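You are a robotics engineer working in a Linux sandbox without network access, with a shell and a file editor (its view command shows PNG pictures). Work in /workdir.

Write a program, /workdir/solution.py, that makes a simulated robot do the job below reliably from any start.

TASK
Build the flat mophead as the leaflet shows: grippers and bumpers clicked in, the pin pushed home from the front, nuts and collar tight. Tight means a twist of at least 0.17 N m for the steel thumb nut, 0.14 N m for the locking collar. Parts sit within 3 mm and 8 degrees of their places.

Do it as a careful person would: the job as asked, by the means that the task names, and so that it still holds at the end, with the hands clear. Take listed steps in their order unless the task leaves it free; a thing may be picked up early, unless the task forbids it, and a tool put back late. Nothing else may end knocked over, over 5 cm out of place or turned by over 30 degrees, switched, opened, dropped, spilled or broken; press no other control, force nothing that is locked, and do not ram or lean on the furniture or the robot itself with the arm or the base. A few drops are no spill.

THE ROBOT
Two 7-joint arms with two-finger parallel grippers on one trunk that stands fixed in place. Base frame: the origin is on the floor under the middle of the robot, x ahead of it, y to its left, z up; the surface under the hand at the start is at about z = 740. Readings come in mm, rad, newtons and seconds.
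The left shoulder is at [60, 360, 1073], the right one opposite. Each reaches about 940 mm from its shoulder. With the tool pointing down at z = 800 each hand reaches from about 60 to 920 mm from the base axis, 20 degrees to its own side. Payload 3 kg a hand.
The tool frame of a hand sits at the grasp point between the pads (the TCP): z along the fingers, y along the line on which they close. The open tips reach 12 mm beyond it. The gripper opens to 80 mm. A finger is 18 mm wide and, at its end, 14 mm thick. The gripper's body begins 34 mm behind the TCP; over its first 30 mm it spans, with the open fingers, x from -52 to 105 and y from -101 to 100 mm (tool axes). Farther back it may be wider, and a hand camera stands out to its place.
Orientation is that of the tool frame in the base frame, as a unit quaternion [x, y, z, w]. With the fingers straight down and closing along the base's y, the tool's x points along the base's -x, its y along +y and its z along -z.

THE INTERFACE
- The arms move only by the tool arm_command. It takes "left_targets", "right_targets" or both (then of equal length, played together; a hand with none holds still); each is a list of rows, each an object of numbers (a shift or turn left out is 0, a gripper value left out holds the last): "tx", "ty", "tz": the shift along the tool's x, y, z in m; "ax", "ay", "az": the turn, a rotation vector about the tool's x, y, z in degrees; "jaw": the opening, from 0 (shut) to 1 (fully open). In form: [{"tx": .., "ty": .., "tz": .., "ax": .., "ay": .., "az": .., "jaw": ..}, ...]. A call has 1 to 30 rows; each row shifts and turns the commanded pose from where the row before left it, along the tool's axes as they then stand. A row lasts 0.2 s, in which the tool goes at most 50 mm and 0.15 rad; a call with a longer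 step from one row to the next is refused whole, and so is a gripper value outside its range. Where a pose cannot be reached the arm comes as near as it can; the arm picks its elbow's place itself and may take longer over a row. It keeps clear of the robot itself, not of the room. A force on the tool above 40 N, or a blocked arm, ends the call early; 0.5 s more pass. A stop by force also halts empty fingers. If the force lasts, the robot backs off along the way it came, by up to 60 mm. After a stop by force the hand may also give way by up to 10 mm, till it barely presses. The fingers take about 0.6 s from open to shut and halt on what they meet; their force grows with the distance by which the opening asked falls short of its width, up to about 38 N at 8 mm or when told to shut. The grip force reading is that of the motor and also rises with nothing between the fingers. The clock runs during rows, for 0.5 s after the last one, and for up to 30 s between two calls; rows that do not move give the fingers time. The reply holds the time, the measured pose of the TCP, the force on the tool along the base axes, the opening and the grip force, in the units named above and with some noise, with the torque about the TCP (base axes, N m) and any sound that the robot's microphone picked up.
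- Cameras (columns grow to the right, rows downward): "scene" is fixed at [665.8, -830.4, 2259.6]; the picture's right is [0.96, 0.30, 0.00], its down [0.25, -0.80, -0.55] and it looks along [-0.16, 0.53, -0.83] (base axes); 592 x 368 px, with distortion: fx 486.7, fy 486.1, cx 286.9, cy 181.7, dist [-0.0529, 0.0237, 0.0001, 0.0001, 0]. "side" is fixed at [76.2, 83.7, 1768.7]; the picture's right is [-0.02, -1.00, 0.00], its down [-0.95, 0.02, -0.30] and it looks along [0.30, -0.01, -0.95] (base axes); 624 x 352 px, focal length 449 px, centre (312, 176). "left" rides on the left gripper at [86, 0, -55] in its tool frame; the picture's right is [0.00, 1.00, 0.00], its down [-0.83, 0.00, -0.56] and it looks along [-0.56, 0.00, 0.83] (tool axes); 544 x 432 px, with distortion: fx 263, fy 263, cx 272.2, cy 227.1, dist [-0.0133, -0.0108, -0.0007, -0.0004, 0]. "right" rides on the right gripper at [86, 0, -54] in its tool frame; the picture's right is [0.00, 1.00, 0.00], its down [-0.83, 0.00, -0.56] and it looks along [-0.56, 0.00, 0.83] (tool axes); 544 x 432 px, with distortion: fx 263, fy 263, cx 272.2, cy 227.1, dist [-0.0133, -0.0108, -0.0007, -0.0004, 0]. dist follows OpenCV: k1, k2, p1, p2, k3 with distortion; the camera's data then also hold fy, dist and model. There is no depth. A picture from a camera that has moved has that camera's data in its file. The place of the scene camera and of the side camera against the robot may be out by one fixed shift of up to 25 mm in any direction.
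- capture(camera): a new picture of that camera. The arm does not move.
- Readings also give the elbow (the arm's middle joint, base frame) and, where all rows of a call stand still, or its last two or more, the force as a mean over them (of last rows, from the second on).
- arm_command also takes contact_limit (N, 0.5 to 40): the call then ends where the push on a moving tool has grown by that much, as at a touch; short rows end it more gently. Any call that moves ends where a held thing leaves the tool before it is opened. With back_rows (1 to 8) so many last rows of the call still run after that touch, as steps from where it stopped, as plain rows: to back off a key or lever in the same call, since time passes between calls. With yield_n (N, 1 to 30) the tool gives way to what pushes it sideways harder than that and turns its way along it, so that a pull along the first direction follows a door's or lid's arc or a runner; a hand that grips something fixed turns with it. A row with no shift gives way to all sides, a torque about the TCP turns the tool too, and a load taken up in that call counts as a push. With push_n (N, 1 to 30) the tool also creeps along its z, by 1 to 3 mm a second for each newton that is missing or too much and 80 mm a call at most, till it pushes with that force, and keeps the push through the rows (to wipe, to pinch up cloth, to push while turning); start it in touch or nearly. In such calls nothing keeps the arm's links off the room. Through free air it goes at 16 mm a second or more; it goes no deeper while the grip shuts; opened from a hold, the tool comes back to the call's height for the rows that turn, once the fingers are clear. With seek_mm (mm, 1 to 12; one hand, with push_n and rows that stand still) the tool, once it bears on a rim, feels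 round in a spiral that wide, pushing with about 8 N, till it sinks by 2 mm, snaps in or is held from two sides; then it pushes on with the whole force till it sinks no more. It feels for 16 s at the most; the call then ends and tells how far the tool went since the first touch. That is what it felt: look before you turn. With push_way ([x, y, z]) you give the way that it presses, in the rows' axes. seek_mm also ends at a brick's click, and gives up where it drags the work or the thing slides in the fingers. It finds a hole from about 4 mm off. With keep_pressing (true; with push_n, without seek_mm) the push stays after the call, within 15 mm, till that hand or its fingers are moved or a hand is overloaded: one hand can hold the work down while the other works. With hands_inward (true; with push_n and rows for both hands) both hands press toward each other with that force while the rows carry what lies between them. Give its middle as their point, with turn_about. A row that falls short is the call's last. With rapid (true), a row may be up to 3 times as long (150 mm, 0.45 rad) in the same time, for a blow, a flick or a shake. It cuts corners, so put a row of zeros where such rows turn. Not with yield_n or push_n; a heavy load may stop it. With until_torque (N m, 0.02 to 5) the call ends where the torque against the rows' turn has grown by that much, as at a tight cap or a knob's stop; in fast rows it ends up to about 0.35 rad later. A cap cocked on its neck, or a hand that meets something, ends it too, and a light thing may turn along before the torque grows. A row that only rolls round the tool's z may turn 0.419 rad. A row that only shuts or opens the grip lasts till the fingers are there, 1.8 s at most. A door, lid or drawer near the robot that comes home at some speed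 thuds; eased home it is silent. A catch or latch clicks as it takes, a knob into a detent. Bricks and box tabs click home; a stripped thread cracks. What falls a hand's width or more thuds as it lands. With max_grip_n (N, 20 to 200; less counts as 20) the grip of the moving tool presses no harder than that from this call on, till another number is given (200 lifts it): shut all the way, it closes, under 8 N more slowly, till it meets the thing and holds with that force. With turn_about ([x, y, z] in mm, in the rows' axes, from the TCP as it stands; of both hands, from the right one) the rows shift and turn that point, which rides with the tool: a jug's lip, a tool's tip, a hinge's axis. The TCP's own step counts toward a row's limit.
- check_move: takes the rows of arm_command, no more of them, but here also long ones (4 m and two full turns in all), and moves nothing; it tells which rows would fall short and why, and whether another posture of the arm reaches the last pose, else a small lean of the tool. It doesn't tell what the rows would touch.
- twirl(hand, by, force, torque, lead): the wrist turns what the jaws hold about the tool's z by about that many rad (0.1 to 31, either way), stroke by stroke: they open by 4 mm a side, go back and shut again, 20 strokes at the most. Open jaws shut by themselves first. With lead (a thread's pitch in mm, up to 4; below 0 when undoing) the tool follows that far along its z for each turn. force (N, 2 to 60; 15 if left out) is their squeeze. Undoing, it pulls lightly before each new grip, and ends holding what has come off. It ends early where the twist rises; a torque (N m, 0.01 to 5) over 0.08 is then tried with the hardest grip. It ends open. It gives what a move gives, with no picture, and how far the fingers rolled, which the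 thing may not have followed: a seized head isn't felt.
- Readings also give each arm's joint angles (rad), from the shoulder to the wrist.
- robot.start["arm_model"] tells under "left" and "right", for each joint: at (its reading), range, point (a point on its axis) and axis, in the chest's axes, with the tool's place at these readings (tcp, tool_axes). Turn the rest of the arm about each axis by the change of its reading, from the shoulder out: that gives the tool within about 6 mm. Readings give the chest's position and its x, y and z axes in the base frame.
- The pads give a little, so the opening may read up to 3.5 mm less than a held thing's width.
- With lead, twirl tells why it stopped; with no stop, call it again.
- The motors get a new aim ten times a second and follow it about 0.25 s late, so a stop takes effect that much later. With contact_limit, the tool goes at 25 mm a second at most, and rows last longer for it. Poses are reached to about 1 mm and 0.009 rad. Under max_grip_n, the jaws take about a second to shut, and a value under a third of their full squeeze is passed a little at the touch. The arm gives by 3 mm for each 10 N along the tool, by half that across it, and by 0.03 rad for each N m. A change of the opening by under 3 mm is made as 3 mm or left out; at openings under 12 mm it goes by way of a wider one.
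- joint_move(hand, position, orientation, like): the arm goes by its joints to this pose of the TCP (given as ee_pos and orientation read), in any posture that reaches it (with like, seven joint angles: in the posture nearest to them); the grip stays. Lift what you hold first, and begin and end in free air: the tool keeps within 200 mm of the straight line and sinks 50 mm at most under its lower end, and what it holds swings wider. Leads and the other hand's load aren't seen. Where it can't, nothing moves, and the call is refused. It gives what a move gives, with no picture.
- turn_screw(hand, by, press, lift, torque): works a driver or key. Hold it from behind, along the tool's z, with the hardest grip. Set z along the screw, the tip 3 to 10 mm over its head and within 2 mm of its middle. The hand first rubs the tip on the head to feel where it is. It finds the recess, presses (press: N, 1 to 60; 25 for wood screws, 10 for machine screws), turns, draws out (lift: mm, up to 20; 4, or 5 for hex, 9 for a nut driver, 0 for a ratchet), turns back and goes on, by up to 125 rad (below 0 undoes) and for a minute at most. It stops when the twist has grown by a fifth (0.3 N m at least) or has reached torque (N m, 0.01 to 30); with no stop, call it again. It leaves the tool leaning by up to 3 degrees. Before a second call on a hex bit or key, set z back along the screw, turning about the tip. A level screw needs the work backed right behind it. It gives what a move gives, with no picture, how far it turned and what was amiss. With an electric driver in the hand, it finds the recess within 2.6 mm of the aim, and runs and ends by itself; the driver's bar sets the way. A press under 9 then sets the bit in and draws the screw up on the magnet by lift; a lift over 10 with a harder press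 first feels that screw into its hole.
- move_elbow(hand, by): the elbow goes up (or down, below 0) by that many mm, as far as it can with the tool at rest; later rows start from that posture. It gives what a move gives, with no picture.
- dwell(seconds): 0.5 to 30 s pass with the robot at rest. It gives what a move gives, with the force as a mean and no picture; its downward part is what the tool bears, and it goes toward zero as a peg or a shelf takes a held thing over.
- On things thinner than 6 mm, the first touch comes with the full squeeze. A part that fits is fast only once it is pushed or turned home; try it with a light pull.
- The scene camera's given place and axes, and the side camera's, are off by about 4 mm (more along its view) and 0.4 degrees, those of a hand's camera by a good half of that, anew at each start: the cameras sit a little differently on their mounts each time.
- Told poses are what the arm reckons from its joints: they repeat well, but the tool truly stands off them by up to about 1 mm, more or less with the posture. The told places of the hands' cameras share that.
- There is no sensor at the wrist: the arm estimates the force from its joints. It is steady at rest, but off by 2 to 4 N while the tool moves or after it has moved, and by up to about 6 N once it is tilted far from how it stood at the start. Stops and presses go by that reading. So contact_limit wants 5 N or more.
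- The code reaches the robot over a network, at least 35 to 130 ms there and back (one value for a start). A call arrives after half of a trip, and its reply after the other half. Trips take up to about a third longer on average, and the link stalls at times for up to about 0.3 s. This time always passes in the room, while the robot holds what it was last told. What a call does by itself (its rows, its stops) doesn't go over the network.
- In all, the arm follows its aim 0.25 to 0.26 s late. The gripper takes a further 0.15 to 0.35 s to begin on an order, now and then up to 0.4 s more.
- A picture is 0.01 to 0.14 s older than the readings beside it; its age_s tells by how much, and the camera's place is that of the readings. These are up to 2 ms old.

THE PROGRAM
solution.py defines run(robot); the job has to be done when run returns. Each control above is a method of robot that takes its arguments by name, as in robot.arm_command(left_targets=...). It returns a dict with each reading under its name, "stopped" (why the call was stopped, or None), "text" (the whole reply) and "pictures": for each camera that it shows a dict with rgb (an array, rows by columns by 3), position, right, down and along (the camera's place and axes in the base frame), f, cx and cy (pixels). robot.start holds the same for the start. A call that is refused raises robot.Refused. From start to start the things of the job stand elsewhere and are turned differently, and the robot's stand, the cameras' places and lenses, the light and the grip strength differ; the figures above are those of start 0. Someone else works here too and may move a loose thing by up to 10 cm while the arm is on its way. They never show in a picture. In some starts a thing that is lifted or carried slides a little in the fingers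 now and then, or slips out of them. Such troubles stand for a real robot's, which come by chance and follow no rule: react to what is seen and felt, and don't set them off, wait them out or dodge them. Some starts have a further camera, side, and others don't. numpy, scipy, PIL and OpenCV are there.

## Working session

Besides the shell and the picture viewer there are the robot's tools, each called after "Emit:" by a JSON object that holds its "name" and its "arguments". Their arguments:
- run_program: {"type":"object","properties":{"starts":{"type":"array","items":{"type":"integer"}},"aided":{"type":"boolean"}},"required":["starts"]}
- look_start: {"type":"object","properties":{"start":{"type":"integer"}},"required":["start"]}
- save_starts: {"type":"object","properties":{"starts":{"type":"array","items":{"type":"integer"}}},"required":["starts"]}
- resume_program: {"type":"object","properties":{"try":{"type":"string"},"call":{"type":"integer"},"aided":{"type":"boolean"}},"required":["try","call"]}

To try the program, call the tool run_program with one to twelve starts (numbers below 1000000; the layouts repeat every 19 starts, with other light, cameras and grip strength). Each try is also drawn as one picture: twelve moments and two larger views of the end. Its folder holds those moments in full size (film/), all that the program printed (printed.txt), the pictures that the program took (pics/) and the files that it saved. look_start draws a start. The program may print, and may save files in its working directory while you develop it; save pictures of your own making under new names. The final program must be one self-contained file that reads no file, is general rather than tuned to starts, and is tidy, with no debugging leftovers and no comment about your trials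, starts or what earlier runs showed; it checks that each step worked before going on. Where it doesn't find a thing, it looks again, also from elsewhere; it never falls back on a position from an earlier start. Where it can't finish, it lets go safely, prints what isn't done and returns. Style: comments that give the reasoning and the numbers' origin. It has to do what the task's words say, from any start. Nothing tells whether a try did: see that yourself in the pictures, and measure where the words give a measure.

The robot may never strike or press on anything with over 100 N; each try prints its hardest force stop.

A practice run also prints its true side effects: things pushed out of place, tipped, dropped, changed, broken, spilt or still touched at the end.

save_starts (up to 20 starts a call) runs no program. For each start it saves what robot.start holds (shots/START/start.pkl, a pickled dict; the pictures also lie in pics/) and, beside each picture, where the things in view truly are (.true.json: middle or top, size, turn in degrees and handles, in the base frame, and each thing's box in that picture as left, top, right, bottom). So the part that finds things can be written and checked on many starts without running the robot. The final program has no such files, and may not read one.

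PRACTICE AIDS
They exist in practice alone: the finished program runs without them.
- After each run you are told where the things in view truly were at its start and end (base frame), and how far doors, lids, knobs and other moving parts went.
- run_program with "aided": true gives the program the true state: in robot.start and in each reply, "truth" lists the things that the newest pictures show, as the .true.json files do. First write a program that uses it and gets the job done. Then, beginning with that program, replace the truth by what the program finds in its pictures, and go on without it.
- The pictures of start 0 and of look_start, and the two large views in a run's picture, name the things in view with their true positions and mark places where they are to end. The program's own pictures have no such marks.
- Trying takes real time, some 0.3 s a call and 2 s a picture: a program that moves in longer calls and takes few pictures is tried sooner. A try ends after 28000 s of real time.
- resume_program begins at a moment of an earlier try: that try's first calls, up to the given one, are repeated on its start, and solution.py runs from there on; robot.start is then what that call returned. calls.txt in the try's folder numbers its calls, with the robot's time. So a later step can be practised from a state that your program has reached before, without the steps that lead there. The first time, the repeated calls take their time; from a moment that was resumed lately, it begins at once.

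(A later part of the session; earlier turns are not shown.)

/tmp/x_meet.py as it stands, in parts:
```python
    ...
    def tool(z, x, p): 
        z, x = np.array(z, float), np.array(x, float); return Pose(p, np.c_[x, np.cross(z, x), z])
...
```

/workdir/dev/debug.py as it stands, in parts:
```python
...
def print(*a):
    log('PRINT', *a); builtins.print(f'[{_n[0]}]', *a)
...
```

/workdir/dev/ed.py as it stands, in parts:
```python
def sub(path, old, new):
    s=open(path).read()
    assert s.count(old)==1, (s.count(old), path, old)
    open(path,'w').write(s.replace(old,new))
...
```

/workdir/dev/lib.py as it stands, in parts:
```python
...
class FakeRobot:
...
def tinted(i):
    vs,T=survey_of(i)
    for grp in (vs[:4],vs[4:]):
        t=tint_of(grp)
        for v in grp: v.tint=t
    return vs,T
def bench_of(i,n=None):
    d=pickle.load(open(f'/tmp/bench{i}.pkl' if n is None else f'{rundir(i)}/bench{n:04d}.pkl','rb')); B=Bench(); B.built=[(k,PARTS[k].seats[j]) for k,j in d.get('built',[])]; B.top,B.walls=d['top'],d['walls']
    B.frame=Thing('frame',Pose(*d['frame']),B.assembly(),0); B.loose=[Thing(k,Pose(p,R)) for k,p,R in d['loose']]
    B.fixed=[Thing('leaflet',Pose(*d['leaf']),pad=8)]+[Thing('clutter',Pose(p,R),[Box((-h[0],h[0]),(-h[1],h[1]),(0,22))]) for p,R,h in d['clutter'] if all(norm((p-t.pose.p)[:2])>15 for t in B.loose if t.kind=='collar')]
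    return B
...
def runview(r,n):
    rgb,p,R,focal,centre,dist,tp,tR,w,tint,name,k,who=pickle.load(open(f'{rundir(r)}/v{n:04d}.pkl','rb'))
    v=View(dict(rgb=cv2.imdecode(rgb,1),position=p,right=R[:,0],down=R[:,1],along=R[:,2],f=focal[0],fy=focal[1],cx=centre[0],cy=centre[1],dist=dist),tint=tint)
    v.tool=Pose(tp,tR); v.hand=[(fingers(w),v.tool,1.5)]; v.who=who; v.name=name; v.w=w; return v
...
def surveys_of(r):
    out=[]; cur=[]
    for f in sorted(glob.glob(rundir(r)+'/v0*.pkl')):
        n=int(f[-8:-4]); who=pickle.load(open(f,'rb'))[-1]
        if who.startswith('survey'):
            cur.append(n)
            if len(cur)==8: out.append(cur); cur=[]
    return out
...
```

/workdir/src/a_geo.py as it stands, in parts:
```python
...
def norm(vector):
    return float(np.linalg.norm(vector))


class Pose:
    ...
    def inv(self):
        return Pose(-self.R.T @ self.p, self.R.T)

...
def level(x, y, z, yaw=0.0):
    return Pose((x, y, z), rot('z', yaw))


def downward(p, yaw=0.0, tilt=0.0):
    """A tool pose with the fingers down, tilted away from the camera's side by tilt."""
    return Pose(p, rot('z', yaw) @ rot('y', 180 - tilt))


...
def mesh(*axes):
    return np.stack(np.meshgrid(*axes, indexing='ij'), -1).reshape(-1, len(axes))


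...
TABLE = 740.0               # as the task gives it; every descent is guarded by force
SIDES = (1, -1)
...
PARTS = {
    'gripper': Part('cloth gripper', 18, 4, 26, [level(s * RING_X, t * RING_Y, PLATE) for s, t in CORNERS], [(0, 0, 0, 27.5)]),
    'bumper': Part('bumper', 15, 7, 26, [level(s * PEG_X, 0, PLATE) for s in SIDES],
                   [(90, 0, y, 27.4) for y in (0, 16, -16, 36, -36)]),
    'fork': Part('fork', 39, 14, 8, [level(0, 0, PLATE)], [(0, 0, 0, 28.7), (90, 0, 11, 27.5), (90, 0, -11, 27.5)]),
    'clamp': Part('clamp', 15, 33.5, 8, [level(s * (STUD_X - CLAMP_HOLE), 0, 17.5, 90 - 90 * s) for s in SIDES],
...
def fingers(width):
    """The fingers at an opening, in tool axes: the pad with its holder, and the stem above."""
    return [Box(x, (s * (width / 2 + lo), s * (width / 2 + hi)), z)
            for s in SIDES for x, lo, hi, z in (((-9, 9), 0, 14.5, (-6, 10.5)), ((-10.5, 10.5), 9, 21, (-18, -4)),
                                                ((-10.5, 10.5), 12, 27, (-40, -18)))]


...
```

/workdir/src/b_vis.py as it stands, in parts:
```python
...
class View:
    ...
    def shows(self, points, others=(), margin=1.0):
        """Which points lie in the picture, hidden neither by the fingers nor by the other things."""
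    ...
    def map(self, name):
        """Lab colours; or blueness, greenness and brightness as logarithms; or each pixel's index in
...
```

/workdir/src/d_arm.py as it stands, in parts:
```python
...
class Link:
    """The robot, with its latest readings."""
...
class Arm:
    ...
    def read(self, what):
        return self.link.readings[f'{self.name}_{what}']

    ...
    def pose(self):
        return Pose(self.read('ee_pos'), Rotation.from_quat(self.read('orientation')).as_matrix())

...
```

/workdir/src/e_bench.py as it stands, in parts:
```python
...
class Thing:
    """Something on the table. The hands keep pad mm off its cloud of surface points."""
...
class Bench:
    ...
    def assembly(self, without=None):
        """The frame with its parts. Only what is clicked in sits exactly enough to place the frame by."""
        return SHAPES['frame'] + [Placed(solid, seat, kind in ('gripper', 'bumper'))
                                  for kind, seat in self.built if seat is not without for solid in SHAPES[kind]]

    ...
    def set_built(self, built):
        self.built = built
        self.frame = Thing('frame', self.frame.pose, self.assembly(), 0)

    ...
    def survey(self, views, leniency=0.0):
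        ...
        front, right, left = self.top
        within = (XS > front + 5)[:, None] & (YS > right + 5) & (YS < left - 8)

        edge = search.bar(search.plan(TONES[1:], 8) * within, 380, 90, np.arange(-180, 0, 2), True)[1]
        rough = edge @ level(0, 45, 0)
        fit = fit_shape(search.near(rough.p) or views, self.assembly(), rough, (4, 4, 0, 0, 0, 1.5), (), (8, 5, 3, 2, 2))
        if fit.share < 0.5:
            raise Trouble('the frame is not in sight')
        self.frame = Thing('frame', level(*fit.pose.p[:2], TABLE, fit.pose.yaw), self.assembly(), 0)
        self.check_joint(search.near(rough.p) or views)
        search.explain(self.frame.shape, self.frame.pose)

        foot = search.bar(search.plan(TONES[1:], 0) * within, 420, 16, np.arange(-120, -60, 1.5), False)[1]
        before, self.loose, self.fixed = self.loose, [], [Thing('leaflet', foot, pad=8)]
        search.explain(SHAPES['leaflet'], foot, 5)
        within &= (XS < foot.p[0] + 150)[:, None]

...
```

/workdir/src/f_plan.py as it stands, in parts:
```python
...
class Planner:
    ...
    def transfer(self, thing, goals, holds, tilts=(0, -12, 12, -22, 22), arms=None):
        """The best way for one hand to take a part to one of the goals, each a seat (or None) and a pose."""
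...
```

```bash
cd /workdir && export OMP_NUM_THREADS=1 && cat dev/w2.py dev/r4.py dev/x_drop2.py && cat dev/lib.py | head -120
```

```text
exec(open('/workdir/dev/lib.py').read())
import time
def tilt_of(P): return round(np.degrees(np.arcsin(-P.R[2,0])))
def tell(p):
    off=norm(p.grip((0,0,6))[:2])
    return f'{p.thing.kind[:2]}{p.arm.name[0].upper()}{p.cost:.0f}'+(f'/t{tilt_of(p.start@p.grip)}' if tilt_of(p.start@p.grip) else '')+(f'/o{off:.0f}' if off>9 else '')+('/w' if p.width>50 else '')
for i in eval(sys.argv[1]):
    B=bench_of(i); link=Link(FakeRobot(i)); arms=[Arm(link,n) for n in('left','right')]; P=Planner(B,arms); t0=time.time(); out=[]
    r=P.freeing_pin()
    if r: out.append('FREE:'+tell(r)+f'->{r.place.p[0]:.0f},{r.place.p[1]:.0f}'); r.thing.move(r.place)
    for kind,part in PARTS.items():
        for _ in part.seats:
            moved=[]
            for _ in range(4):
                p=P.next_move(kind,moved)
                if not p or p.seat is not None: break
                out.append('RELAY:'+tell(p)+f'->{p.place.p[0]:.0f},{p.place.p[1]:.0f}'); p.thing.move(p.place); moved.append(p.thing)
            if not p: out.append(f'{kind}:NONE'); B.loose.remove([t for t in B.loose if t.kind==kind][0]); B.set_built(B.built+[(kind,B.open_seats(kind)[0])]); continue
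            out.append(tell(p))
            B.loose.remove(p.thing); B.set_built(B.built+[(kind,p.seat)])
    print(i,round(time.time()-t0),' '.join(out),flush=True)
# the finder on the recorded cases: r4.py kinds [ids]
import sys,time
src=open('/workdir/dev/r2.py').read(); exec(src[:src.index("if __name__")])
from multiprocessing import Pool
C=pickle.load(open('dev/cases.pkl','rb'))
def lean(P): return float(np.degrees(np.arccos(np.clip(P.R[2,2],-1,1))))
MID={'gripper':7,'nut':7,'collar':11,'bumper':7.5,'clamp':8.4,'fork':22.4,'socket':47.5}
def middle(t): return t.pose((0,0,MID[t.kind]) if t.kind!='pin' else (7.5,0,0))
def dump(B,f):
    pickle.dump(dict(top=B.top, walls=B.walls, frame=(B.frame.pose.p, B.frame.pose.R), built=[(k, PARTS[k].seats.index(s)) for k, s in B.built], loose=[(t.kind, t.pose.p, t.pose.R) for t in B.loose], leaf=(B.fixed[0].pose.p, B.fixed[0].pose.R),
                     clutter=[(t.pose.p, t.pose.R, t.shape[0].hi) for t in B.fixed[1:]]), open(f,'wb'))
def one(i):
    cv2.setNumThreads(1)
    r,j,k,t,q=C[i]; S=surveys_of(r); ns=S[j]; vs=survey_views(r,ns); T=truths(r,ns)
    B=Bench(); B.survey(survey_views(r,S[0])); B.handled={k}; t0=time.time()
    missing=B.missing
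    find=B.find_tumbled; B.find_tumbled=lambda s,w,kind,*a: find(s,w,kind,*a) if kind==k else None
    try: B.survey(vs)
    except Trouble as e: return f'{i} {k} TROUBLE {e}'
    out=f'{i} {k} t{t["tilt"]:.0f} z{q[2]:.0f} {time.time()-t0:.0f}s:'
    for u in T:
        if KIND.get(u['name'])!=k: continue
        me=norm(np.subtract(u['centre'],t['centre']))<5
        near=[th for th in B.loose if th.kind==k and norm(middle(th)-u['centre'])<20]
        if not near: out+=f' {"MISS" if me else "miss"}(t{u["tilt"]:.0f})'; continue
        th=near[0]; d=middle(th)-u['centre']; l=lean(th.pose); tt=u['tilt']
        if k=='collar': l,tt=min(l,180-l),min(tt,180-tt)
        bad=norm(d)>4 or (abs(l-tt)>12 and k!='pin')
        if me: out+=f' {"BAD" if bad else "OK"}(t{l:.0f} d{d.round(1)})'
        elif bad: out+=f' bad(t{tt:.0f}->{l:.0f} d{norm(d):.0f})'
    dump(B,f'/tmp/bench{1000+i}.pkl')
    return out
if __name__=='__main__':
    ids=range(len(C)) if sys.argv[1]=='all' else [int(a) for a in sys.argv[1].split(',')] if sys.argv[1][0].isdigit() else [i for i,c in enumerate(C) if c[2] in sys.argv[1].split(',')]
    with Pool(2) as p:
        for o in p.imap(one,ids): print(o,flush=True)

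_mount = Job.mount; _dropped = Counter(); _rng = [None]
def _dropping(job, plan):
    arm, kind = plan.arm, plan.thing.kind
    if _rng[0] is None: _rng[0] = np.random.default_rng(int(abs(job.link.robot.start['pictures']['left']['rgb'].astype(int).sum()) % 100000))
    rng = _rng[0]
    if _dropped[kind] >= DROPS.get(kind, (0, 0))[0]: return _mount(job, plan)
    _dropped[kind] += 1
    if rng.uniform() > DROPS[kind][1]: return _mount(job, plan)
    goal = (job.bench.frame.pose @ plan.seat).p + (0, 0, PARTS[kind].entry + 45 + PARTS[kind].height)
    start = arm.pose.at_height(max(arm.pose.p[2], TABLE + 65))
    for extra in (0, 30, 60, 100):
        a, b = start.raised(extra), Pose(goal + (0, 0, extra * 0.5), start.R)
        if arm.side * b.p[1] < -100: b.p[1] = -100 * arm.side
        way = [Pose(a.p + (b.p - a.p) * s, a.R) for s in np.linspace(0, 1, 12)]
        boxes = hand(arm.width) + [Box((-45, 45), (-20, 20), (0, PARTS[kind].height + 3))]
        if min(job.bench.rooms(w, boxes).min() for w in way) > 5: break
    arm.go(a)
    n = max(3, int(norm(b.p - a.p) / 32)); k = int(rng.uniform(0.3, 0.95) * n)
    rows = [as_row(a.to(Pose(a.p + (b.p - a.p) / n, a.R))) for _ in range(n)] + [dict(STILL) for _ in range(3)]
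    rows[max(0, k - 2)]['jaw'] = (arm.width + 4) / 80
    arm.load = None
    arm.rows(rows)
    raise Trouble('DROP ' + kind)
Job.mount = _dropping
_td = Job.to_do
def _until(self):
    for name, step in _td(self):
        if UNTIL and UNTIL in name: return
        yield name, step
Job.to_do = _until
UNTIL = None
import sys,glob,pickle,os,json
for _f in sorted(glob.glob('/workdir/src/[a-w]_*.py')): exec(compile(open(_f).read(),_f,'exec'))
Pose.lean = property(lambda self: float(np.degrees(np.arccos(min(1.0, abs(self.R[2, 2]))))))
Pose.__repr__ = lambda self: f'({self.p[0]:.1f}, {self.p[1]:.1f}, {self.p[2]:.1f}; yaw {self.yaw:.1f}, lean {self.lean:.1f})'
def overlay(v,fits,size=330,pad=12,name='',box=None):
    items=[(e,f.pose) for f in fits for e in f.edges if e.view is v]
    if box is None:
        px=np.vstack([v.project(P(e.points)) for e,P in items]) if items else np.array([[0,0],v.size])
        lo=np.maximum(px.min(0)-pad,0).astype(int); hi=np.minimum(px.max(0)+pad,v.size).astype(int)
    else: lo,hi=np.array(box[:2]),np.array(box[2:])
    scale=size/max(hi-lo)
    im=(255*(v.rgb[lo[1]:hi[1],lo[0]:hi[0],::-1]/255.)**0.7).astype(np.uint8)
    im=cv2.resize(im,None,fx=scale,fy=scale,interpolation=cv2.INTER_CUBIC)
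    for e,P in items:
        for p,w in zip(v.project(P(e.points)),e.weight*(np.abs(e.misses(P))<1)):
            q=(p-lo+0.5)*scale-0.5; cv2.circle(im,tuple((q*4).round().astype(int)),4,(0,255,0) if w>0.3 else (0,0,255),-1,cv2.LINE_AA,2)
    im=cv2.rotate(im,cv2.ROTATE_180); o=np.zeros((size+2,size+2,3),np.uint8); o[:im.shape[0],:im.shape[1]]=im
    cv2.putText(o,name,(3,12),0,0.45,(255,255,255),1)
    return o
def tile(ims,cols,out='/workdir/pics/m1.png'):
    ims=list(ims)
    while len(ims)%cols: ims.append(ims[0]*0)
    cv2.imwrite(out,np.vstack([np.hstack(ims[i:i+cols]) for i in range(0,len(ims),cols)]))
class FakeRobot:
    def __init__(s,i): s.start=pickle.load(open(f'/workdir/shots/{i}/start.pkl','rb'))
np.set_printoptions(precision=2, suppress=True, linewidth=200)
def loadv(f):
    rgb,p,R,focal,centre,dist,tp,tR=pickle.load(open(f,'rb'))
    v=View(dict(rgb=rgb,position=p,right=R[:,0],down=R[:,1],along=R[:,2],f=focal[0],fy=focal[1],cx=centre[0],cy=centre[1],dist=dist))
    v.tool=Pose(tp,tR); return v
def crops(files,box=(172,230,372,400),size=420,cols=3,gamma=0.7):
    ims=[]
    for f in files:
        v=loadv(f); im=(255*(v.rgb[box[1]:box[3],box[0]:box[2],::-1]/255.)**gamma).astype(np.uint8)
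        s=size/im.shape[1]; im=cv2.rotate(cv2.resize(im,None,fx=s,fy=s,interpolation=cv2.INTER_CUBIC),cv2.ROTATE_180)
        cv2.putText(im,os.path.basename(f)[:-4],(3,12),0,0.45,(255,255,255),1); ims.append(im)
    tile(ims,cols)
KIND = {'bare mop frame': 'frame', 'cloth gripper': 'gripper', 'end bumper': 'bumper', 'swivel fork': 'fork', 'saddle clamp': 'clamp',
        'steel thumb nut': 'nut', 'pole socket': 'socket', 'pivot pin': 'pin', 'locking collar': 'collar'}
def survey_of(i):
    d=glob.glob(f'/workdir/runs/02[678]_start{i+19}')[0]
    vs=[loadv(f) for f in sorted(glob.glob(d+'/v*.pkl'))]
    for v in vs: v.hand=[(fingers(80),v.tool,1.5)]
    return vs,pickle.load(open(d+'/truth.pkl','rb'))
def tint_of(vs):
    Q=mesh(np.arange(330,700,8),np.arange(-400,400,8),[740])
    return np.median(np.vstack([v.sample('log',v.project(Q[v.shows(Q)])[None])[0] for v in vs]),0)
def tinted(i):
    vs,T=survey_of(i)
    for grp in (vs[:4],vs[4:]):
        t=tint_of(grp)
        for v in grp: v.tint=t
    return vs,T
def bench_of(i,n=None):
    d=pickle.load(open(f'/tmp/bench{i}.pkl' if n is None else f'{rundir(i)}/bench{n:04d}.pkl','rb')); B=Bench(); B.built=[(k,PARTS[k].seats[j]) for k,j in d.get('built',[])]; B.top,B.walls=d['top'],d['walls']
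    B.frame=Thing('frame',Pose(*d['frame']),B.assembly(),0); B.loose=[Thing(k,Pose(p,R)) for k,p,R in d['loose']]
    B.fixed=[Thing('leaflet',Pose(*d['leaf']),pad=8)]+[Thing('clutter',Pose(p,R),[Box((-h[0],h[0]),(-h[1],h[1]),(0,22))]) for p,R,h in d['clutter'] if all(norm((p-t.pose.p)[:2])>15 for t in B.loose if t.kind=='collar')]
    return B
def rundir(r):
    a,_,b=str(r).partition('/'); return glob.glob(f'/workdir/runs/{int(a):03d}_start{b or "*"}')[0]
def runview(r,n):
    rgb,p,R,focal,centre,dist,tp,tR,w,tint,name,k,who=pickle.load(open(f'{rundir(r)}/v{n:04d}.pkl','rb'))
    v=View(dict(rgb=cv2.imdecode(rgb,1),position=p,right=R[:,0],down=R[:,1],along=R[:,2],f=focal[0],fy=focal[1],cx=centre[0],cy=centre[1],dist=dist),tint=tint)
    v.tool=Pose(tp,tR); v.hand=[(fingers(w),v.tool,1.5)]; v.who=who; v.name=name; v.w=w; return v
def runtruth(r,n,kind=None):
    T=pickle.load(open(f'{rundir(r)}/truth{n:04d}.pkl','rb')); return [t for t in T if kind is None or KIND.get(t['name'],t['name'])==kind]
def zoom(v,box,size=420,marks=(),name='',gamma=0.7):
    lo,hi=np.array(box[:2]),np.array(box[2:]); scale=size/max(hi-lo)
    im=(255*(v.rgb[lo[1]:hi[1],lo[0]:hi[0],::-1]/255.)**gamma).astype(np.uint8)
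    im=cv2.resize(im,None,fx=scale,fy=scale,interpolation=cv2.INTER_CUBIC)
    for px,ws in marks:
        for p,w in zip(px,ws):
            q=(p-lo+0.5)*scale-0.5; cv2.circle(im,tuple((q*4).round().astype(int)),4,(0,255,0) if w>0.3 else (0,0,255),-1,cv2.LINE_AA,2)
    im=cv2.rotate(im,cv2.ROTATE_180); o=np.zeros((size+2,size+2,3),np.uint8); o[:im.shape[0],:im.shape[1]]=im
    cv2.putText(o,name,(3,12),0,0.45,(255,255,255),1); return o
def surveys_of(r):
    out=[]; cur=[]
    for f in sorted(glob.glob(rundir(r)+'/v0*.pkl')):
        n=int(f[-8:-4]); who=pickle.load(open(f,'rb'))[-1]
        if who.startswith('survey'):
            cur.append(n)
            if len(cur)==8: out.append(cur); cur=[]
    return out
def survey_views(r,ns):
    """The first survey's pictures were saved before the calibration."""
    vs=[runview(r,n) for n in ns]
    if vs[0].tint is None:
        for grp in (vs[:4],vs[4:]):
            a=Arm.__new__(Arm); a.link=None; a.name=grp[0].name
            class L: readings={a.name+'_grip_width':grp[0].w}
            a.link=L; a.calibrate(grp)
    return vs
```

```bash
cd /workdir && cat dev/debug.py dev/ed.py dev/st.py
```

```text
# ======================= development hooks =======================
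import pickle, sys, time, traceback, builtins
np.set_printoptions(precision=2, suppress=True, linewidth=200)
Pose.lean = property(lambda self: float(np.degrees(np.arccos(min(1.0, abs(self.R[2, 2]))))))
Pose.__repr__ = lambda self: f'({self.p[0]:.1f}, {self.p[1]:.1f}, {self.p[2]:.1f}; yaw {self.yaw:.1f}, lean {self.lean:.1f})'
_log = open('log.txt', 'w'); _n = [0, 0]; _job = [None]; _pics = [0]
def log(*a):
    t = _job[0].link.readings.get('time_s', 0) if _job[0] else 0
    _log.write(f'[{_n[0]} t{t:.0f}] ' + ' '.join(map(str, a)) + '\n'); _log.flush()
def print(*a):
    log('PRINT', *a); builtins.print(f'[{_n[0]}]', *a)
def _extra(rep):
    skip = ('left_', 'right_', 'chest', 'time_s', 'left joints', 'right joints', 'stops so far')
    return ' | '.join(l for l in rep['text'].split('\n') if not l.startswith(skip))
def _callers():
    return '<'.join(f.name for f in traceback.extract_stack()[::-1] if f.name in dir(Job) and not f.name.startswith('_') and f.name not in ('work', 'fit_part'))
_call = Link.call
def _logged(self, control, **kw):
    _n[0] += 1
    rep = _call(self, control, **kw)
    if control != 'capture':
        name = kw.get('hand') or ('left' if 'left_targets' in kw else 'right')
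        arm = _job[0].arms[name == 'right']
        opts = {k: v for k, v in kw.items() if k in ('contact_limit', 'push_n', 'seek_mm', 'by', 'torque')}
        ex = _extra(rep)
        log(' ', _callers(), name[0].upper(), 'J' if control == 'joint_move' else len(kw.get(name + '_targets', [])), opts or '', arm.pose, f"F{arm.force} Mz{arm.read('moment')[2]} w{arm.width} g{arm.read('gripper_force')}", ex[:330])
    elif rep.get('truth'):
        t = rep['truth']; t = t.get('things', []) if isinstance(t, dict) else t
        pickle.dump(t, open(f'truth{_n[0]:04d}.pkl', 'wb'))
    return rep
Link.call = _logged
_look = Arm.look
def _kept(self):
    view = _look(self); view.n = _n[0]
    rgb = cv2.imencode('.png', view.rgb)[1] if KEEP_RGB else None
    _pics[0] += 1
    pickle.dump((rgb, view.camera.p, view.camera.R, view.focal, view.centre, view.dist, view.tool.p, view.tool.R, self.width, self.tint, self.name, _pics[0], _callers()), open(f'v{_n[0]:04d}.pkl', 'wb'))
    return view
Arm.look = _kept
_fit_shape = fit_shape
_fits = []
def fit_shape(views, shape, pose, slack, others=(), reaches=(6, 4, 2.5, 2)):
    fit = _fit_shape(views, shape, pose, slack, others, reaches)
    who = _callers()
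    if 'survey' not in who:
        kind = next((k for k, s in SHAPES.items() if s is shape), 'frame' if len(shape) > 15 else 'held')
        log('    FIT', who, kind, fit.pose, f'share {fit.share:.2f} n {fit.count} d', pose.to(fit.pose))
        _fits.append((views[0].n, kind, who, fit.pose.p, fit.pose.R, fit.share, [(e.view.project(fit.pose(e.points)), e.weight * (np.abs(e.misses(fit.pose)) < 1)) for e in fit.edges if e.view is views[0]]))
    return fit
_survey = Bench.survey
def _surveyed(self, views, leniency=0.0):
    _survey(self, views, leniency)
    log('SURVEY frame', self.frame.pose, 'leaf', self.fixed[0].pose, self.top, self.walls, [(t.kind, t.pose) for t in self.loose], 'clutter', [t.pose.p[:2].round() for t in self.fixed[1:]])
    log('  fix', [(a.fix.p, a.tint) for a in _job[0].arms])
Bench.survey = _surveyed
_next = Planner.next_move
def _planned(self, kind, moved):
    B = self.bench
    pickle.dump(dict(top=B.top, walls=B.walls, frame=(B.frame.pose.p, B.frame.pose.R), built=[(k, PARTS[k].seats.index(s)) for k, s in B.built],
                     loose=[(t.kind, t.pose.p, t.pose.R) for t in B.loose], leaf=(B.fixed[0].pose.p, B.fixed[0].pose.R),
                     clutter=[(t.pose.p, t.pose.R, t.shape[0].hi) for t in B.fixed[1:]]), open(f'bench{_n[0]:04d}.pkl', 'wb'))
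    p = _next(self, kind, moved)
    log('PLAN', kind, p and (p.thing.kind, round(p.cost, 1), p.arm.name, 'grasp', p.start @ p.grip, 'w', p.width, 'seat', p.seat, 'tool', p.place and p.place @ p.grip, 'tipped', p.thing.tipped, p.start))
    return p
Planner.next_move = _planned
_follow = Job.follow_load
def _followed(self, arm, view):
    before = arm.inhand
    out = _follow(self, arm, view)
    if arm.inhand is not before: print('slide', arm.load.kind, (arm.inhand @ before.inv).p, turn_of((arm.inhand @ before.inv).R))
    return out
Job.follow_load = _followed
_to_do = Job.to_do
def _listed(self):
    for k, item in enumerate(_to_do(self)):
        if k == 0: log('STEP', item[0])
        yield item
Job.to_do = _listed
_init = Job.__init__
def _inited(self, robot):
    _job[0] = self; _init(self, robot)
    self.bench.built = [(k, PARTS[k].seats[i]) for k, i in BUILT]
    self.bench.fast = [s for k, s in self.bench.built if k in TIGHT]
    self.pin_is_free = bool(BUILT)
    if robot.start['time_s'] > 1 and RESUME_LIFT:
        for arm in self.arms:
            if arm.pose.p[2] < 900: arm.line(arm.pose.at_height(940))
Job.__init__ = _inited
_run = run
def run(robot):
    t0 = time.process_time()
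    try:
        _run(robot)
    except Exception:
        print(traceback.format_exc()[-900:])
    pickle.dump(_fits, open('fits.pkl', 'wb'))
    print('cpu', round(time.process_time() - t0), 'pics', _pics[0])
KEEP_RGB, BUILT, TIGHT, RESUME_LIFT = True, [], ['gripper', 'bumper', 'nut'], True
def sub(path, old, new):
    s=open(path).read()
    assert s.count(old)==1, (s.count(old), path, old)
    open(path,'w').write(s.replace(old,new))
def between(path, first, last, new):
    s=open(path).read()
    assert s.count(first)==1, (s.count(first), first)
    a=s.index(first); b=s.index(last,a)
    open(path,'w').write(s[:a]+new+s[b:])
A,B,C,D,E,F,G=[f'/workdir/src/{n}.py' for n in ('a_geo','b_vis','c_find','d_arm','e_bench','f_plan','g_job')]
# summary of the runs of one batch
import sys,re,glob
for d in sorted(glob.glob(f'/workdir/runs/{int(sys.argv[1]):03d}_*'),key=lambda d:int(d.split('start')[1])):
    s=int(d.split('start')[1]); L=open(d+'/log.txt').read().split('\n')
    out=[]
    for k,l in enumerate(L):
        m=re.match(r'\[(\d+) t\d+\] +(.*)',l)
        if not m: continue
        t=m[2]
        if 'left the tool' in t and not t.startswith('PRINT'): out.append(f"{m[1]} SLIP {t.split()[0]} z{float(re.search(r'[(][^,]+, [^,]+, ([0-9.]+)',t)[1])-740:.0f}")
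        elif t.startswith('PRINT') and not re.match(r'PRINT (slide|cpu|The mophead)',t) and 'slipped' not in t: out.append(f'{m[1]} {t[6:].replace("Trouble: ","")[:70]}')
        elif 'passed its limit' in t: out.append(f"{m[1]} 40N {t.split()[0]}")
        elif 'leant' in t: out.append(f"{m[1]} LEANT {t.split()[0]}")
        elif 'blocked' in t: out.append(f"{m[1]} BLOCKED {t.split()[0]}")
    print(s,f'L{s%19}',open(d+'/calls.txt').read().split('\n')[-2].split(' s ')[0],'BUILT' if any('mophead is built' in l for l in L) else 'FAIL','; '.join(out))
```

```bash
cd /workdir && export OMP_NUM_THREADS=1 && (python3 dev/w2.py "range(19)" > /tmp/w2_before.txt &) ; sed -i 's/B.assembly(),0)/B.assembly(),FRAME_PAD)/' dev/lib.py && sleep 1; sed -i '1a FRAME_PAD=0' dev/lib.py; sleep 200; cat /tmp/w2_before.txt
```

```text
Traceback (most recent call last):
  File "/workdir/dev/w2.py", line 8, in <module>
    B=bench_of(i); link=Link(FakeRobot(i)); arms=[Arm(link,n) for n in('left','right')]; P=Planner(B,arms); t0=time.time(); out=[]
  File "<string>", line 56, in bench_of
NameError: name 'FRAME_PAD' is not defined
```

```bash
cd /workdir && export OMP_NUM_THREADS=1 && head -3 dev/lib.py | cut -c1-100; sed -i 's/B.assembly(),FRAME_PAD)/B.assembly(),0); B.set_built(B.built)/' dev/lib.py && sed -i '/^FRAME_PAD=0/d' dev/lib.py && (python3 dev/w2.py "range(19)" > /tmp/w2_before.txt &) ; sleep 5; python3 - <<'E'
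exec(open('dev/ed.py').read())
sub(E,"self.frame = Thing('frame', self.frame.pose, self.assembly(), 0)","self.frame = Thing('frame', self.frame.pose, self.assembly(), 2.5)")
sub(E,"self.frame = Thing('frame', level(*fit.pose.p[:2], TABLE, fit.pose.yaw), self.assembly(), 0)","self.frame = Thing('frame', level(*fit.pose.p[:2], TABLE, fit.pose.yaw), self.assembly(), 2.5)")
E
python3 dev/w2.py "range(19)" > /tmp/w2_after.txt; sleep 5; paste -d'\n' /tmp/w2_before.txt /tmp/w2_after.txt
```

```text
import sys,glob,pickle,os,json
FRAME_PAD=0
for _f in sorted(glob.glob('/workdir/src/[a-w]_*.py')): exec(compile(open(_f).read(),_f,'exec'))
0 19 grL7 grL14 grL18 grL39/t-22 buL8 buR8 foR4 clL33/t-22 clL36/t-22 nuR5 nuR22/t12 soL3 piR7 coL1
0 23 grL12 grL19 grL23 grL43/t-22 buL14 buR14 foR4 clL35/t-22 clL38/t-22 nuR10 nuR27/t12 soL3 piR7 coL4
1 12 grL5 grL5 grL8 grL13 buR8 buL23 foL11/o11 clR3 clL23/t-12/o14 nuR6 nuR13 soL2 piL7 coR1
1 19 grL10 grL10 grL13 grL18 buR13 buL29 foL11/o11 clR5 clL25/t-12/o14 nuR11 nuR18 soL2 piL7 coR2
2 11 grL5 grL5 grL8 grL10 buL8 buR8 foL0 clL2 clR4 nuR5 nuR13 soR1 piL9 coL2
2 13 grL10 grL10 grL12 grL14 buL13 buR14 foL0 clL4 clL5 nuR10 nuR18 soR1 piL13 coR3
3 13 grL5 grL5 grL13 grL17 buR8 buL44/t-12/o16 foL1 clL3 clR7 nuR5 nuR15 soR3 piL6 coL2
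3 22 grL10 grL10 grL18 grL22 buR14 buL49/t-12/o16 foL1 clL5 clR9 nuR10 nuR20 soR3 piL6 coR2
4 12 grL5 grL5 grL8 grL8 buL8 buR38/t12/o16 foL0 clL3 clR10/o14 nuR5 nuR9 soR1 piR6 coR1
4 12 grL10 grL10 grL12 grL12 buL14 buR43/t12/o16 foL0 clL4 clR21/t-12 nuR10 nuR13 soR1 piR6 coR3
5 13 grL5 grL5 grL7 grL7 buR16/o16 buL26 foL1 clL1 clR2 nuR5 nuR8 soR1 piL19/t-12 coL1
5 12 grL10 grL10 grL12 grL12 buR21/o16 buL31 foL1 clL4 clR4 nuR10 nuR12 soR1 piL20/t-12 coL3
6 13 grL5 grL5 grL5 grL6 buR8 buL8 foL0 clL2 clL19/t12 nuR6 nuR24/t12 soR3 piL23 coL15/t12
6 14 grL10 grL10 grL10 grL10 buR13 buL13 foL0 clL4 clL21/t12 nuR11 nuR29/t12 soR3 piL23 coL20/t12
7 13 grL5 grL5 grL7 grL7 buL25 RELAY:buR28/o36->812,-235 buR8 foL0 clL2 clR25/o14 nuR5 nuR7 soR2 piR5 coR1
7 15 grL10 grL10 grL12 grL12 buL30 RELAY:buR28/o36->812,-235 buR13 foL0 clL4 RELAY:clR23/o14->788,-85 clR19/o14 nuR10 nuR12 soR2 piR5 coR3
8 11 grL5 grL5 grL7 grL7 buR8 buL10 foL11/o11 clL1 clL2 nuR5 nuR7 soR1 piL23 coL1
8 12 grL10 grL10 grL12 grL12 buR14 buL16 foL11/o11 clL3 clL4 nuR10 nuR12 soR1 piL23 coL2
9 12 grL5 grL6 grL10 grL13 buL8 buR8 foL11/o11 clL3 RELAY:clL6/w->415,162 clL3 nuR5 nuR8 soR1 piL5 coL3
9 13 grL10 grL10 grL14 grL18 buL13 buR14 foL11/o11 clL6 RELAY:clL6/w->415,162 clL5 nuR10 nuR13 soR1 piL6 coR3
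10 12 FREE:piR1->462,-408 grL5 grL5 grL7 grL7 buR8 buL8 foL11/o11 clR1 clL9/o14 nuR5 nuR7 soL0 piR3 coL2
10 11 FREE:piR1->462,-408 grL10 grL10 grL12 grL12 buR14 buL14 foL11/o11 clR3 clL12/o14 nuR10 nuR12 soL0 piR3 coR3
11 18 grL6 grL8 grR9 grL19 buR8 buL10 foL0 clL3 clR8 nuR5 nuR13 soL1 piR23 coL3
11 20 grL11 grL12 grR14 grL24 buR14 buL15 foL0 clL5 clR14 nuR10 nuR18 soL1 piR23 coR3
12 16 grL5 grL6 grL16 grL16 buL8 buR16/o16 foL1 clL3 clR5 nuR6 nuL9 soL2 piR6 coL3
12 24 grL10 grL10 grL21 grL21 buL13 buR22/o16 foL1 clL5 clR23/t-12 nuR11 nuL14 soL2 piR7 coR3
13 11 FREE:piR26/t-12->712,-182 grL5 grL5 grL8 grL8 buL8 buR18/o16 foL0 clR1 clL1 nuR5 nuR11 soR0 piR4 coR1
13 12 FREE:piR33/t-12->712,-182 grL10 grL10 grL13 grL13 buL13 buR23/o16 foL0 clR3 clL4 nuR10 nuR15 soR0 piR4 coR2Traceback (most recent call last):
  File "/workdir/dev/w2.py", line 17, in <module>
    out.append('RELAY:'+tell(p)+f'->{p.place.p[0]:.0f},{p.place.p[1]:.0f}'); p.thing.move(p.place); moved.append(p.thing)
                                     ^^^^^^^^^
AttributeError: 'NoneType' object has no attribute 'p'
Traceback (most recent call last):
  File "/workdir/dev/w2.py", line 17, in <module>
    out.append('RELAY:'+tell(p)+f'->{p.place.p[0]:.0f},{p.place.p[1]:.0f}'); p.thing.move(p.place); moved.append(p.thing)
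                                     ^^^^^^^^^
AttributeError: 'NoneType' object has no attribute 'p'
```

```bash
cd /workdir && export OMP_NUM_THREADS=1 && cat > /tmp/q1.py <<'E'
exec(open('/workdir/dev/lib.py').read())
for i in (14,15,16,17,18):
    B=bench_of(i); print(i,[(t.kind,t.pose) for t in B.loose if t.tipped])
i=12
for pad in (0,2.5):
    B=bench_of(i); link=Link(FakeRobot(i)); arms=[Arm(link,n) for n in('left','right')]; P=Planner(B,arms)
    B.set_built([(k,s) for k in ('gripper','bumper','fork') for s in PARTS[k].seats]); B.frame.pad=pad
    B.loose=[t for t in B.loose if t.kind not in ('gripper','bumper','fork')]
    for t in B.loose:
        if t.kind=='clamp':
            for s in PARTS['clamp'].seats:
                p=P.transfer(t,[(s,B.frame.pose@s)],[h for h in PARTS['clamp'].holds if norm(h[1:3])<20])
                print(pad,t.pose,s,p and (round(p.cost,1),p.arm.name,p.start@p.grip,p.place@p.grip))
E
python3 /tmp/q1.py
```

```text
14 [('socket', (633.5, -179.5, 745.7; yaw -65.5, lean 72.7))]
15 []
16 []
17 []
18 []
0 (465.1, 410.0, 738.9; yaw -77.6, lean 0.0) (51.5, 0.0, 17.5; yaw -0.0, lean 0.0) (np.float64(2.7), 'left', (465.1, 410.0, 753.9; yaw -77.6, lean 0.0), (520.1, -61.7, 772.5; yaw -91.4, lean 0.0))
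0 (465.1, 410.0, 738.9; yaw -77.6, lean 0.0) (-51.5, 0.0, 17.5; yaw 180.0, lean 0.0) (np.float64(2.4), 'left', (465.1, 410.0, 753.9; yaw 102.4, lean 0.0), (522.6, 41.3, 772.5; yaw -91.4, lean 0.0))
0 (353.2, 135.0, 740.9; yaw 89.3, lean 0.0) (51.5, 0.0, 17.5; yaw -0.0, lean 0.0) (np.float64(20.8), 'right', (353.2, 136.3, 757.5; yaw 89.3, lean 12.0), (520.0, -62.9, 774.1; yaw -91.4, lean 12.0))
0 (353.2, 135.0, 740.9; yaw 89.3, lean 0.0) (-51.5, 0.0, 17.5; yaw 180.0, lean 0.0) (np.float64(4.5), 'right', (353.2, 135.0, 755.9; yaw 89.3, lean 0.0), (522.6, 41.3, 772.5; yaw 88.6, lean 0.0))
2.5 (465.1, 410.0, 738.9; yaw -77.6, lean 0.0) (51.5, 0.0, 17.5; yaw -0.0, lean 0.0) (np.float64(5.1), 'left', (465.1, 410.0, 753.9; yaw -77.6, lean 0.0), (520.1, -61.7, 772.5; yaw -91.4, lean 0.0))
2.5 (465.1, 410.0, 738.9; yaw -77.6, lean 0.0) (-51.5, 0.0, 17.5; yaw 180.0, lean 0.0) (np.float64(4.8), 'left', (465.1, 410.0, 753.9; yaw 102.4, lean 0.0), (522.6, 41.3, 772.5; yaw -91.4, lean 0.0))
2.5 (353.2, 135.0, 740.9; yaw 89.3, lean 0.0) (51.5, 0.0, 17.5; yaw -0.0, lean 0.0) (np.float64(23.2), 'right', (353.2, 136.3, 757.5; yaw 89.3, lean 12.0), (520.0, -62.9, 774.1; yaw -91.4, lean 12.0))
2.5 (353.2, 135.0, 740.9; yaw 89.3, lean 0.0) (-51.5, 0.0, 17.5; yaw 180.0, lean 0.0) (np.float64(6.9), 'right', (353.2, 135.0, 755.9; yaw 89.3, lean 0.0), (522.6, 41.3, 772.5; yaw 88.6, lean 0.0))
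```

```bash
cd /workdir && export OMP_NUM_THREADS=1 && ls -la /tmp/bench1[345].pkl; grep -h "SURVEY" runs/04[0-3]_start{128,147,109}/log.txt 2>/dev/null | cut -c1-900 | head -3; cat dev/w1.py | head -30
```

```text
-rw-r--r-- 1 agent agent 3558 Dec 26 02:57 /tmp/bench13.pkl
-rw-r--r-- 1 agent agent 3558 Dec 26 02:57 /tmp/bench14.pkl
-rw-r--r-- 1 agent agent 3558 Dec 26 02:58 /tmp/bench15.pkl
exec(open('/workdir/dev/lib.py').read())
import time
for i in eval(sys.argv[1]):
    vs,T=tinted(i); t0=time.time(); B=Bench(); B.survey(vs)
    miss={k:B.missing(k) for k in PARTS if B.missing(k)}
    err=[]
    for th in B.loose:
        mid=th.pose({'pin':(7.5,0,0),'socket':(0,0,47.7)}.get(th.kind,(0,0,0)))
        err.append(min([norm(mid[:2]-t['centre'][:2]) for t in T if KIND.get(t['name'])==th.kind]+[99]))
    print(i,round(time.time()-t0,1),'top',B.top,B.walls,'miss',miss,'err',round(max(err),1),'maxy',round(max(th.pose.p[1] for th in B.loose)),'clutter',[(int(t.pose.p[0]),int(t.pose.p[1]),*(2*t.shape[0].hi[:2]).astype(int).tolist()) for t in B.fixed[1:]],flush=True)
    pickle.dump(dict(frame=(B.frame.pose.p,B.frame.pose.R),loose=[(t.kind,t.pose.p,t.pose.R) for t in B.loose],leaf=(B.fixed[0].pose.p,B.fixed[0].pose.R),clutter=[(t.pose.p,t.pose.R,t.shape[0].hi) for t in B.fixed[1:]],top=B.top,walls=B.walls),open(f'/tmp/bench{i}.pkl','wb'))
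```

```bash
cd /workdir && export OMP_NUM_THREADS=1 && sed -i 's/miss={k:B.missing(k) for k in PARTS if B.missing(k)}/miss=[k for k in PARTS if B.missing(k)]+[t.kind+"TIP" for t in B.loose if t.tipped]/' dev/w1.py && (python3 dev/w1.py "range(0,10)" > /tmp/a.txt &); python3 dev/w1.py "range(10,19)" > /tmp/b.txt; sleep 8; cat /tmp/a.txt /tmp/b.txt | sed 's/np.float64//g' | cut -c1-220
```

```text
0 10.1 top ((255.0), (-445.0), (562.5)) {1: (587.5)} miss [] err 1.6 maxy 444 clutter [(472, -225, 60, 50), (344, 63, 32, 54)]
1 12.2 top ((357.5), (-495.0), (515.0)) {1: (540.0)} miss [] err 2.5 maxy 369 clutter [(572, -277, 60, 50), (412, 32, 57, 17), (428, 9, 39, 10), (880, 322, 5, 25), (400, -6, 7, 10)]
2 11.2 top ((355.0), (-447.5), (562.5)) {1: (587.5)} miss [] err 2.3 maxy 434 clutter [(570, -227, 60, 50), (426, 6, 41, 59)]
3 12.1 top ((305.0), (-495.0), (510.0)) {1: (535.0)} miss [] err 2.9 maxy 324 clutter [(848, -321, 35, 233), (521, -278, 62, 52), (409, 116, 58, 10), (412, 141, 31, 11)]
4 11.5 top ((402.5), (-492.5), (515.0)) {1: (540.0)} miss [] err 2.3 maxy 360 clutter [(619, -276, 49, 62), (491, 15, 35, 57)]
5 12.2 top ((402.5), (-442.5), (560.0)) {1: (585.0)} miss [] err 2.7 maxy 411 clutter [(618, -225, 60, 52), (510, 110, 54, 9), (518, 131, 7, 32)]
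6 11.7 top ((452.5), (-395.0), (610.0)) {1: (635.0)} miss [] err 2.2 maxy 472 clutter [(670, -177, 60, 50), (543, 111, 32, 57)]
7 12.0 top ((452.5), (-495.0), (512.5)) {1: (537.5)} miss [] err 2.2 maxy 368 clutter [(668, -278, 62, 52), (541, 11, 37, 57)]
8 11.6 top ((405.0), (-442.5), (562.5)) {1: (587.5)} miss [] err 2.0 maxy 408 clutter [(620, -223, 57, 50), (493, 63, 32, 57)]
9 10.8 top ((355.0), (-497.5), (512.5)) {1: (537.5)} miss [] err 3.9 maxy 421 clutter [(569, -278, 62, 49), (858, 338, 217, 10), (410, 65, 40, 50)]
10 11.7 top ((402.5), (-492.5), (512.5)) {1: (537.5)} miss [] err 3.3 maxy 390 clutter [(618, -276, 62, 52), (488, 43, 58, 33)]
11 12.0 top ((302.5), (-492.5), (510.0)) {1: (535.0)} miss [] err 3.5 maxy 405 clutter [(518, -276, 62, 52), (391, 12, 35, 57), (861, 318, 67, 2), (858, 248, 17, 2), (858, 271, 17, 2)]
12 11.7 top ((305.0), (-492.5), (510.0)) {1: (535.0)} miss [] err 2.1 maxy 410 clutter [(521, -276, 62, 52), (405, -18, 12, 55), (405, 6, 7, 55)]
13 10.9 top ((402.5), (-492.5), (510.0)) {1: (535.0)} miss [] err 2.0 maxy 385 clutter [(618, -276, 62, 52), (491, 12, 35, 57)]
14 13.4 top ((452.5), (-442.5), (560.0)) {1: (585.0)} miss ['nut', 'socket'] err 3.2 maxy 420 clutter [(618, -195, 166, 64), (546, -55, 10, 57), (544, -31, 49, 7)]
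15 12.6 top ((452.5), (-447.5), (560.0)) {1: (585.0)} miss [] err 4.4 maxy 421 clutter [(670, -228, 57, 50), (508, 120, 13, 51), (520, 141, 9, 51)]
16 11.8 top ((405.0), (-447.5), (560.0)) {1: (585.0)} miss [] err 3.6 maxy 445 clutter [(618, -227, 60, 52), (496, 100, 40, 57)]
17 13.1 top ((450.0), (-495.0), (515.0)) {1: (540.0)} miss [] err 2.7 maxy 335 clutter [(666, -276, 62, 52), (513, -18, 13, 46), (513, 6, 10, 49)]
18 11.4 top ((452.5), (-500.0), (510.0)) {1: (535.0)} miss [] err 4.8 maxy 407 clutter [(667, -281, 62, 50), (541, 10, 35, 52)]
```

```bash
cd /workdir && export OMP_NUM_THREADS=1 && ls -d runs/02[678]_start33; python3 - <<'E'
exec(open('/workdir/dev/lib.py').read())
vs,T=tinted(14)
for t in T:
    if 'socket' in t['name'] or 'nut' in t['name']: print(t['name'],t['centre'],t.get('tilt'))
E
for d in runs/04*_start* runs/03[4-9]_start*; do s=${d##*start}; if [ $((s%19)) = 14 ]; then echo $d; grep -m1 SURVEY $d/log.txt | grep -o "'socket', ([^)]*)"; tail -2 $d/printed.txt | head -1| cut -c1-100; fi; done
```

```text
runs/028_start33
pole socket [588.0, -181.0, 761.0] 73
steel thumb nut [543.0, -184.0, 747.0] 0
steel thumb nut [630.0, -289.0, 747.0] 0
socket stand [673.0, -195.0, 751.0] 0
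runs/044_start33
'socket', (633.2, -179.4, 746.8; yaw -66.5, lean 71.7)
runs/036_start109
'socket', (631.7, -179.6, 747.1; yaw -74.6, lean 73.4)
[573] The mophead is built.
runs/036_start71
'socket', (634.9, -181.7, 748.9; yaw -59.6, lean 80.3)
[579] The mophead is built.
runs/036_start90
'socket', (633.0, -179.5, 746.6; yaw -78.4, lean 73.5)
[560] The mophead is built.
runs/038_start128
[570] The mophead is built.
runs/038_start147
'socket', (633.3, -179.1, 746.3; yaw -82.5, lean 72.6)
[575] The mophead is built.
```

```bash
cd /workdir && grep -n -i "lying\|lies\|topple" keep/src_044/*.py | cut -c1-200; ls -d runs/04[4-7]_*; grep -n "def rests_of" -A14 keep/src_044/c_find.py
```

```text
keep/src_044/a_geo.py:214:    """How far along each ray the nearest solid lies, and which one that is."""
keep/src_044/a_geo.py:278:# height: of the TCP over the part's base (the pin's axis); it keeps the tips 2 to 3 mm off what lies below.
keep/src_044/b_vis.py:84:    """Points on edges of a shape, with their normals in a view. side is +1 where the tone lies
keep/src_044/b_vis.py:85:    along the normal, -1 where it lies against it and 0 where the contrast may go either way."""
keep/src_044/c_find.py:154:    """The ways in which a part lies, each with the turns about the vertical that tell it apart."""
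keep/src_044/c_find.py:159:        # On the table its tip dips by 6 degrees; on the pin rest, or half on it, it lies higher.
keep/src_044/c_find.py:177:    """How far a fit may move a part that lies on the table, in the part's own freedoms."""
keep/src_044/e_bench.py:79:        """Till the pin is home it may stay in the fork or fall out, and without it the socket can topple."""
keep/src_044/e_bench.py:87:    def find_toppled_socket(self, search):
keep/src_044/e_bench.py:88:        """A socket that has toppled in the fork lies with its tongue between the cheeks and its top on a stud."""
keep/src_044/e_bench.py:126:            self.find_toppled_socket(search)
keep/src_044/f_plan.py:98:        """The pin lies too low to be taken at the slant at which it goes in, unless there is room
keep/src_044/f_plan.py:135:        """A way to stand up a part that lies on its side. The hand comes at a slant, from the part's
keep/src_044/f_plan.py:155:        # A part that lies on its side may rest on the one that is wanted, or hide it.
keep/src_044/f_plan.py:173:        """A move for the pin, if it lies where the built-up frame will bar the hand from it."""
keep/src_044/f_plan.py:220:        # The socket topples at a touch, and the joints don't keep in step exactly, so it gets a wide berth.
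keep/src_044/g_job.py:96:        """Plans, looks from high up and from near by, plans anew if the part lies otherwise, and takes it."""
keep/src_044/g_job.py:419:            # At this slant the tips' front edge lies 15 mm ahead of the TCP and 3.7 mm under it.
runs/044_start19
runs/044_start21
runs/044_start23
runs/044_start25
runs/044_start27
runs/044_start29
runs/044_start31
runs/044_start33
runs/045_start0
runs/046_start19
runs/046_start25
runs/047_start20
runs/047_start21
runs/047_start22
runs/047_start23
runs/047_start24
runs/047_start26
runs/047_start27
runs/047_start28
153:def rests_of(kind):
154-    """The ways in which a part lies, each with the turns about the vertical that tell it apart."""
155-    def every(step, period=360):
156-        return np.arange(0, period, step)
157-
158-    if kind == 'pin':
159-        # On the table its tip dips by 6 degrees; on the pin rest, or half on it, it lies higher.
160-        return [(Pose((8, 0, z), rot('y', dip)), every(15)) for z, dip in ((7.2, 6), (11, 0), (8, -6), (11, 14))]
161-    rests = [(Pose(), {'gripper': [0], 'nut': [0], 'collar': [0], 'clamp': every(10)}.get(kind, every(10, 180)))]
162-    if kind == 'socket':
163-        rests += [(Pose((-48, 0, z), rot('y', lean) @ rot('z', roll)), every(15))
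164-                  for z, lean in ((15.7, 90), (8, 75)) for roll in every(45, 180)]
165-    return rests
166-
167-
```

Emit:
{"name": "look_start", "arguments": {"start": 33}}

```text
time_s: 0.0
left_ee_pos: [476.0, 338.3, 1057.6]
left_orientation: [0.0, 1.0, 0.0, 0.0]
left_ft_force: [0.0, 0.0, 0.0]
left_moment: [0.0, 0.0, 0.0]
left_grip_width: 80.0
left_gripper_force: 0.1
left_joint angles: [0.033, -0.382, 0.017, 2.508, 0.007, 1.016, 0.047]
left_elbow: [19.1, 360.1, 1397.1]
right_ee_pos: [479.1, -77.2, 978.3]
right_orientation: [0.0, 1.0, 0.0, 0.0]
right_ft_force: [0.0, 0.0, 0.0]
right_moment: [0.0, 0.0, 0.0]
right_grip_width: 80.0
right_gripper_force: 0.0
right_joint angles: [0.511, -0.003, 0.082, 2.33, 0.0, 0.813, 0.593]
right_elbow: [128.0, -314.1, 1389.1]
chest position: [-0.1, -0.1, 1073.0]
chest axes: [[1.0, 0.0004, 0.0], [-0.0004, 1.0, 0.0], [0.0, 0.0, 1.0]]
pictures: runs/048_start33/pics/000_scene.png, runs/048_start33/pics/000_right.png, runs/048_start33/pics/000_left.png, runs/048_start33/pics/000_side.png
```

View /workdir/runs/048_start33/pics/000_right.png

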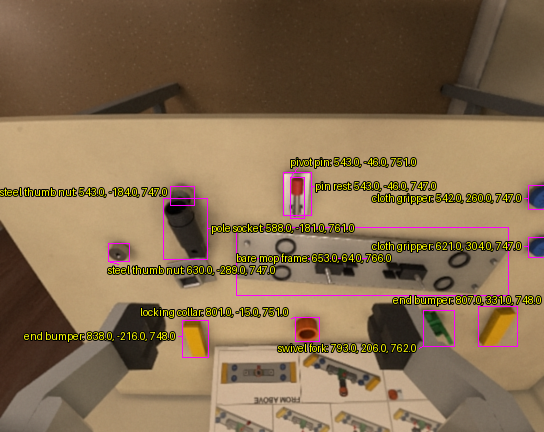

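```bash
cd /workdir && export OMP_NUM_THREADS=1 && cat > /tmp/q2.py <<'E'
exec(open('/workdir/dev/lib.py').read())
v0=runview('47/26',surveys_of('47/26')[1][0])
mount=v0.tool.inv@v0.camera
def vw(tool):
    v=copy.copy(v0); v.tool=tool; v.camera=tool@mount; v.hand=[(fingers(80),tool,4)]; return v
P=mesh(np.arange(260,960,20),np.arange(-500,600,25),[750])
def cover(places):
    n=0
    for x,y,t in places:
        for s in SIDES:
            v=vw(downward((x,y*s,1035),0,t)); r=P-v.camera.p
            n=n+(v.shows(P)&(-r[:,2]>0.55*np.linalg.norm(r,axis=1)))
    return n.reshape(35,-1)
base=[(440,370,-20),(440,125,-20),(670,125,-20),(670,370,-20)]
a=cover(base); b=cover(base+[(640,440,0),(640,245,0)])
for x,r,q in zip(range(260,960,20),a,b):
    if x%40==20: print(x,''.join(map(str,np.minimum(r,9))),' ',''.join(map(str,np.minimum(q,9))))
E
python3 /tmp/q2.py
```

```text
260 11222222222233333332233333333222222222211111   11222222222233333332233333333222222222211111
300 12222222222333333333233333333222222222211111   12222222222333333333233333333222222222211111
340 12222222222333333333233333333322222222221111   12222222222333333333233333333322222222221111
380 12222222222333333333333333333322222222221111   12222222222333333333333333333322222222221111
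420 22333222223344434443434433444332222233322111   22333222223344434443434433444332222233322111
460 33444444445566666665656666666554444444433222   33444444445566666665656666666554444444433222
500 34444444455666666666676666666554444444433222   34444444455666666666676666666554444444433222
540 34444444455666666667676666666655444444443322   56666666677888777789897777888877666666665533
580 34444433445655555566675555555555333344443311   56666655667877766688897667777777555566665532
620 34433333446654444456766444444554433333343221   56655555668876665678988656666776655555565442
660 44333333446644444555775444444465433333334221   66555555668866667777997676666687655555556443
700 33333334435544444555654444444454333333333211   55555556657766677877876777666676555555555433
740 33333333355554444446665444444554433333333221   55555555577776777778888777766776655555555443
780 33333334455555544556665554455555444333333322   55555556677778877889898887787777666555555544
820 33333333445544443455665443344455333323333211   55555555667767776788998776676677555545555433
860 12211111223321111122433111111232211111122110   34433333445543444454666444433454433333344332
900 21111112223211111222332211111123211111111210   43333334445433344544554544333345433333333432
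940 11111111212221111221221111111222111111111100   22223333434332222421221133222333333333222212
```

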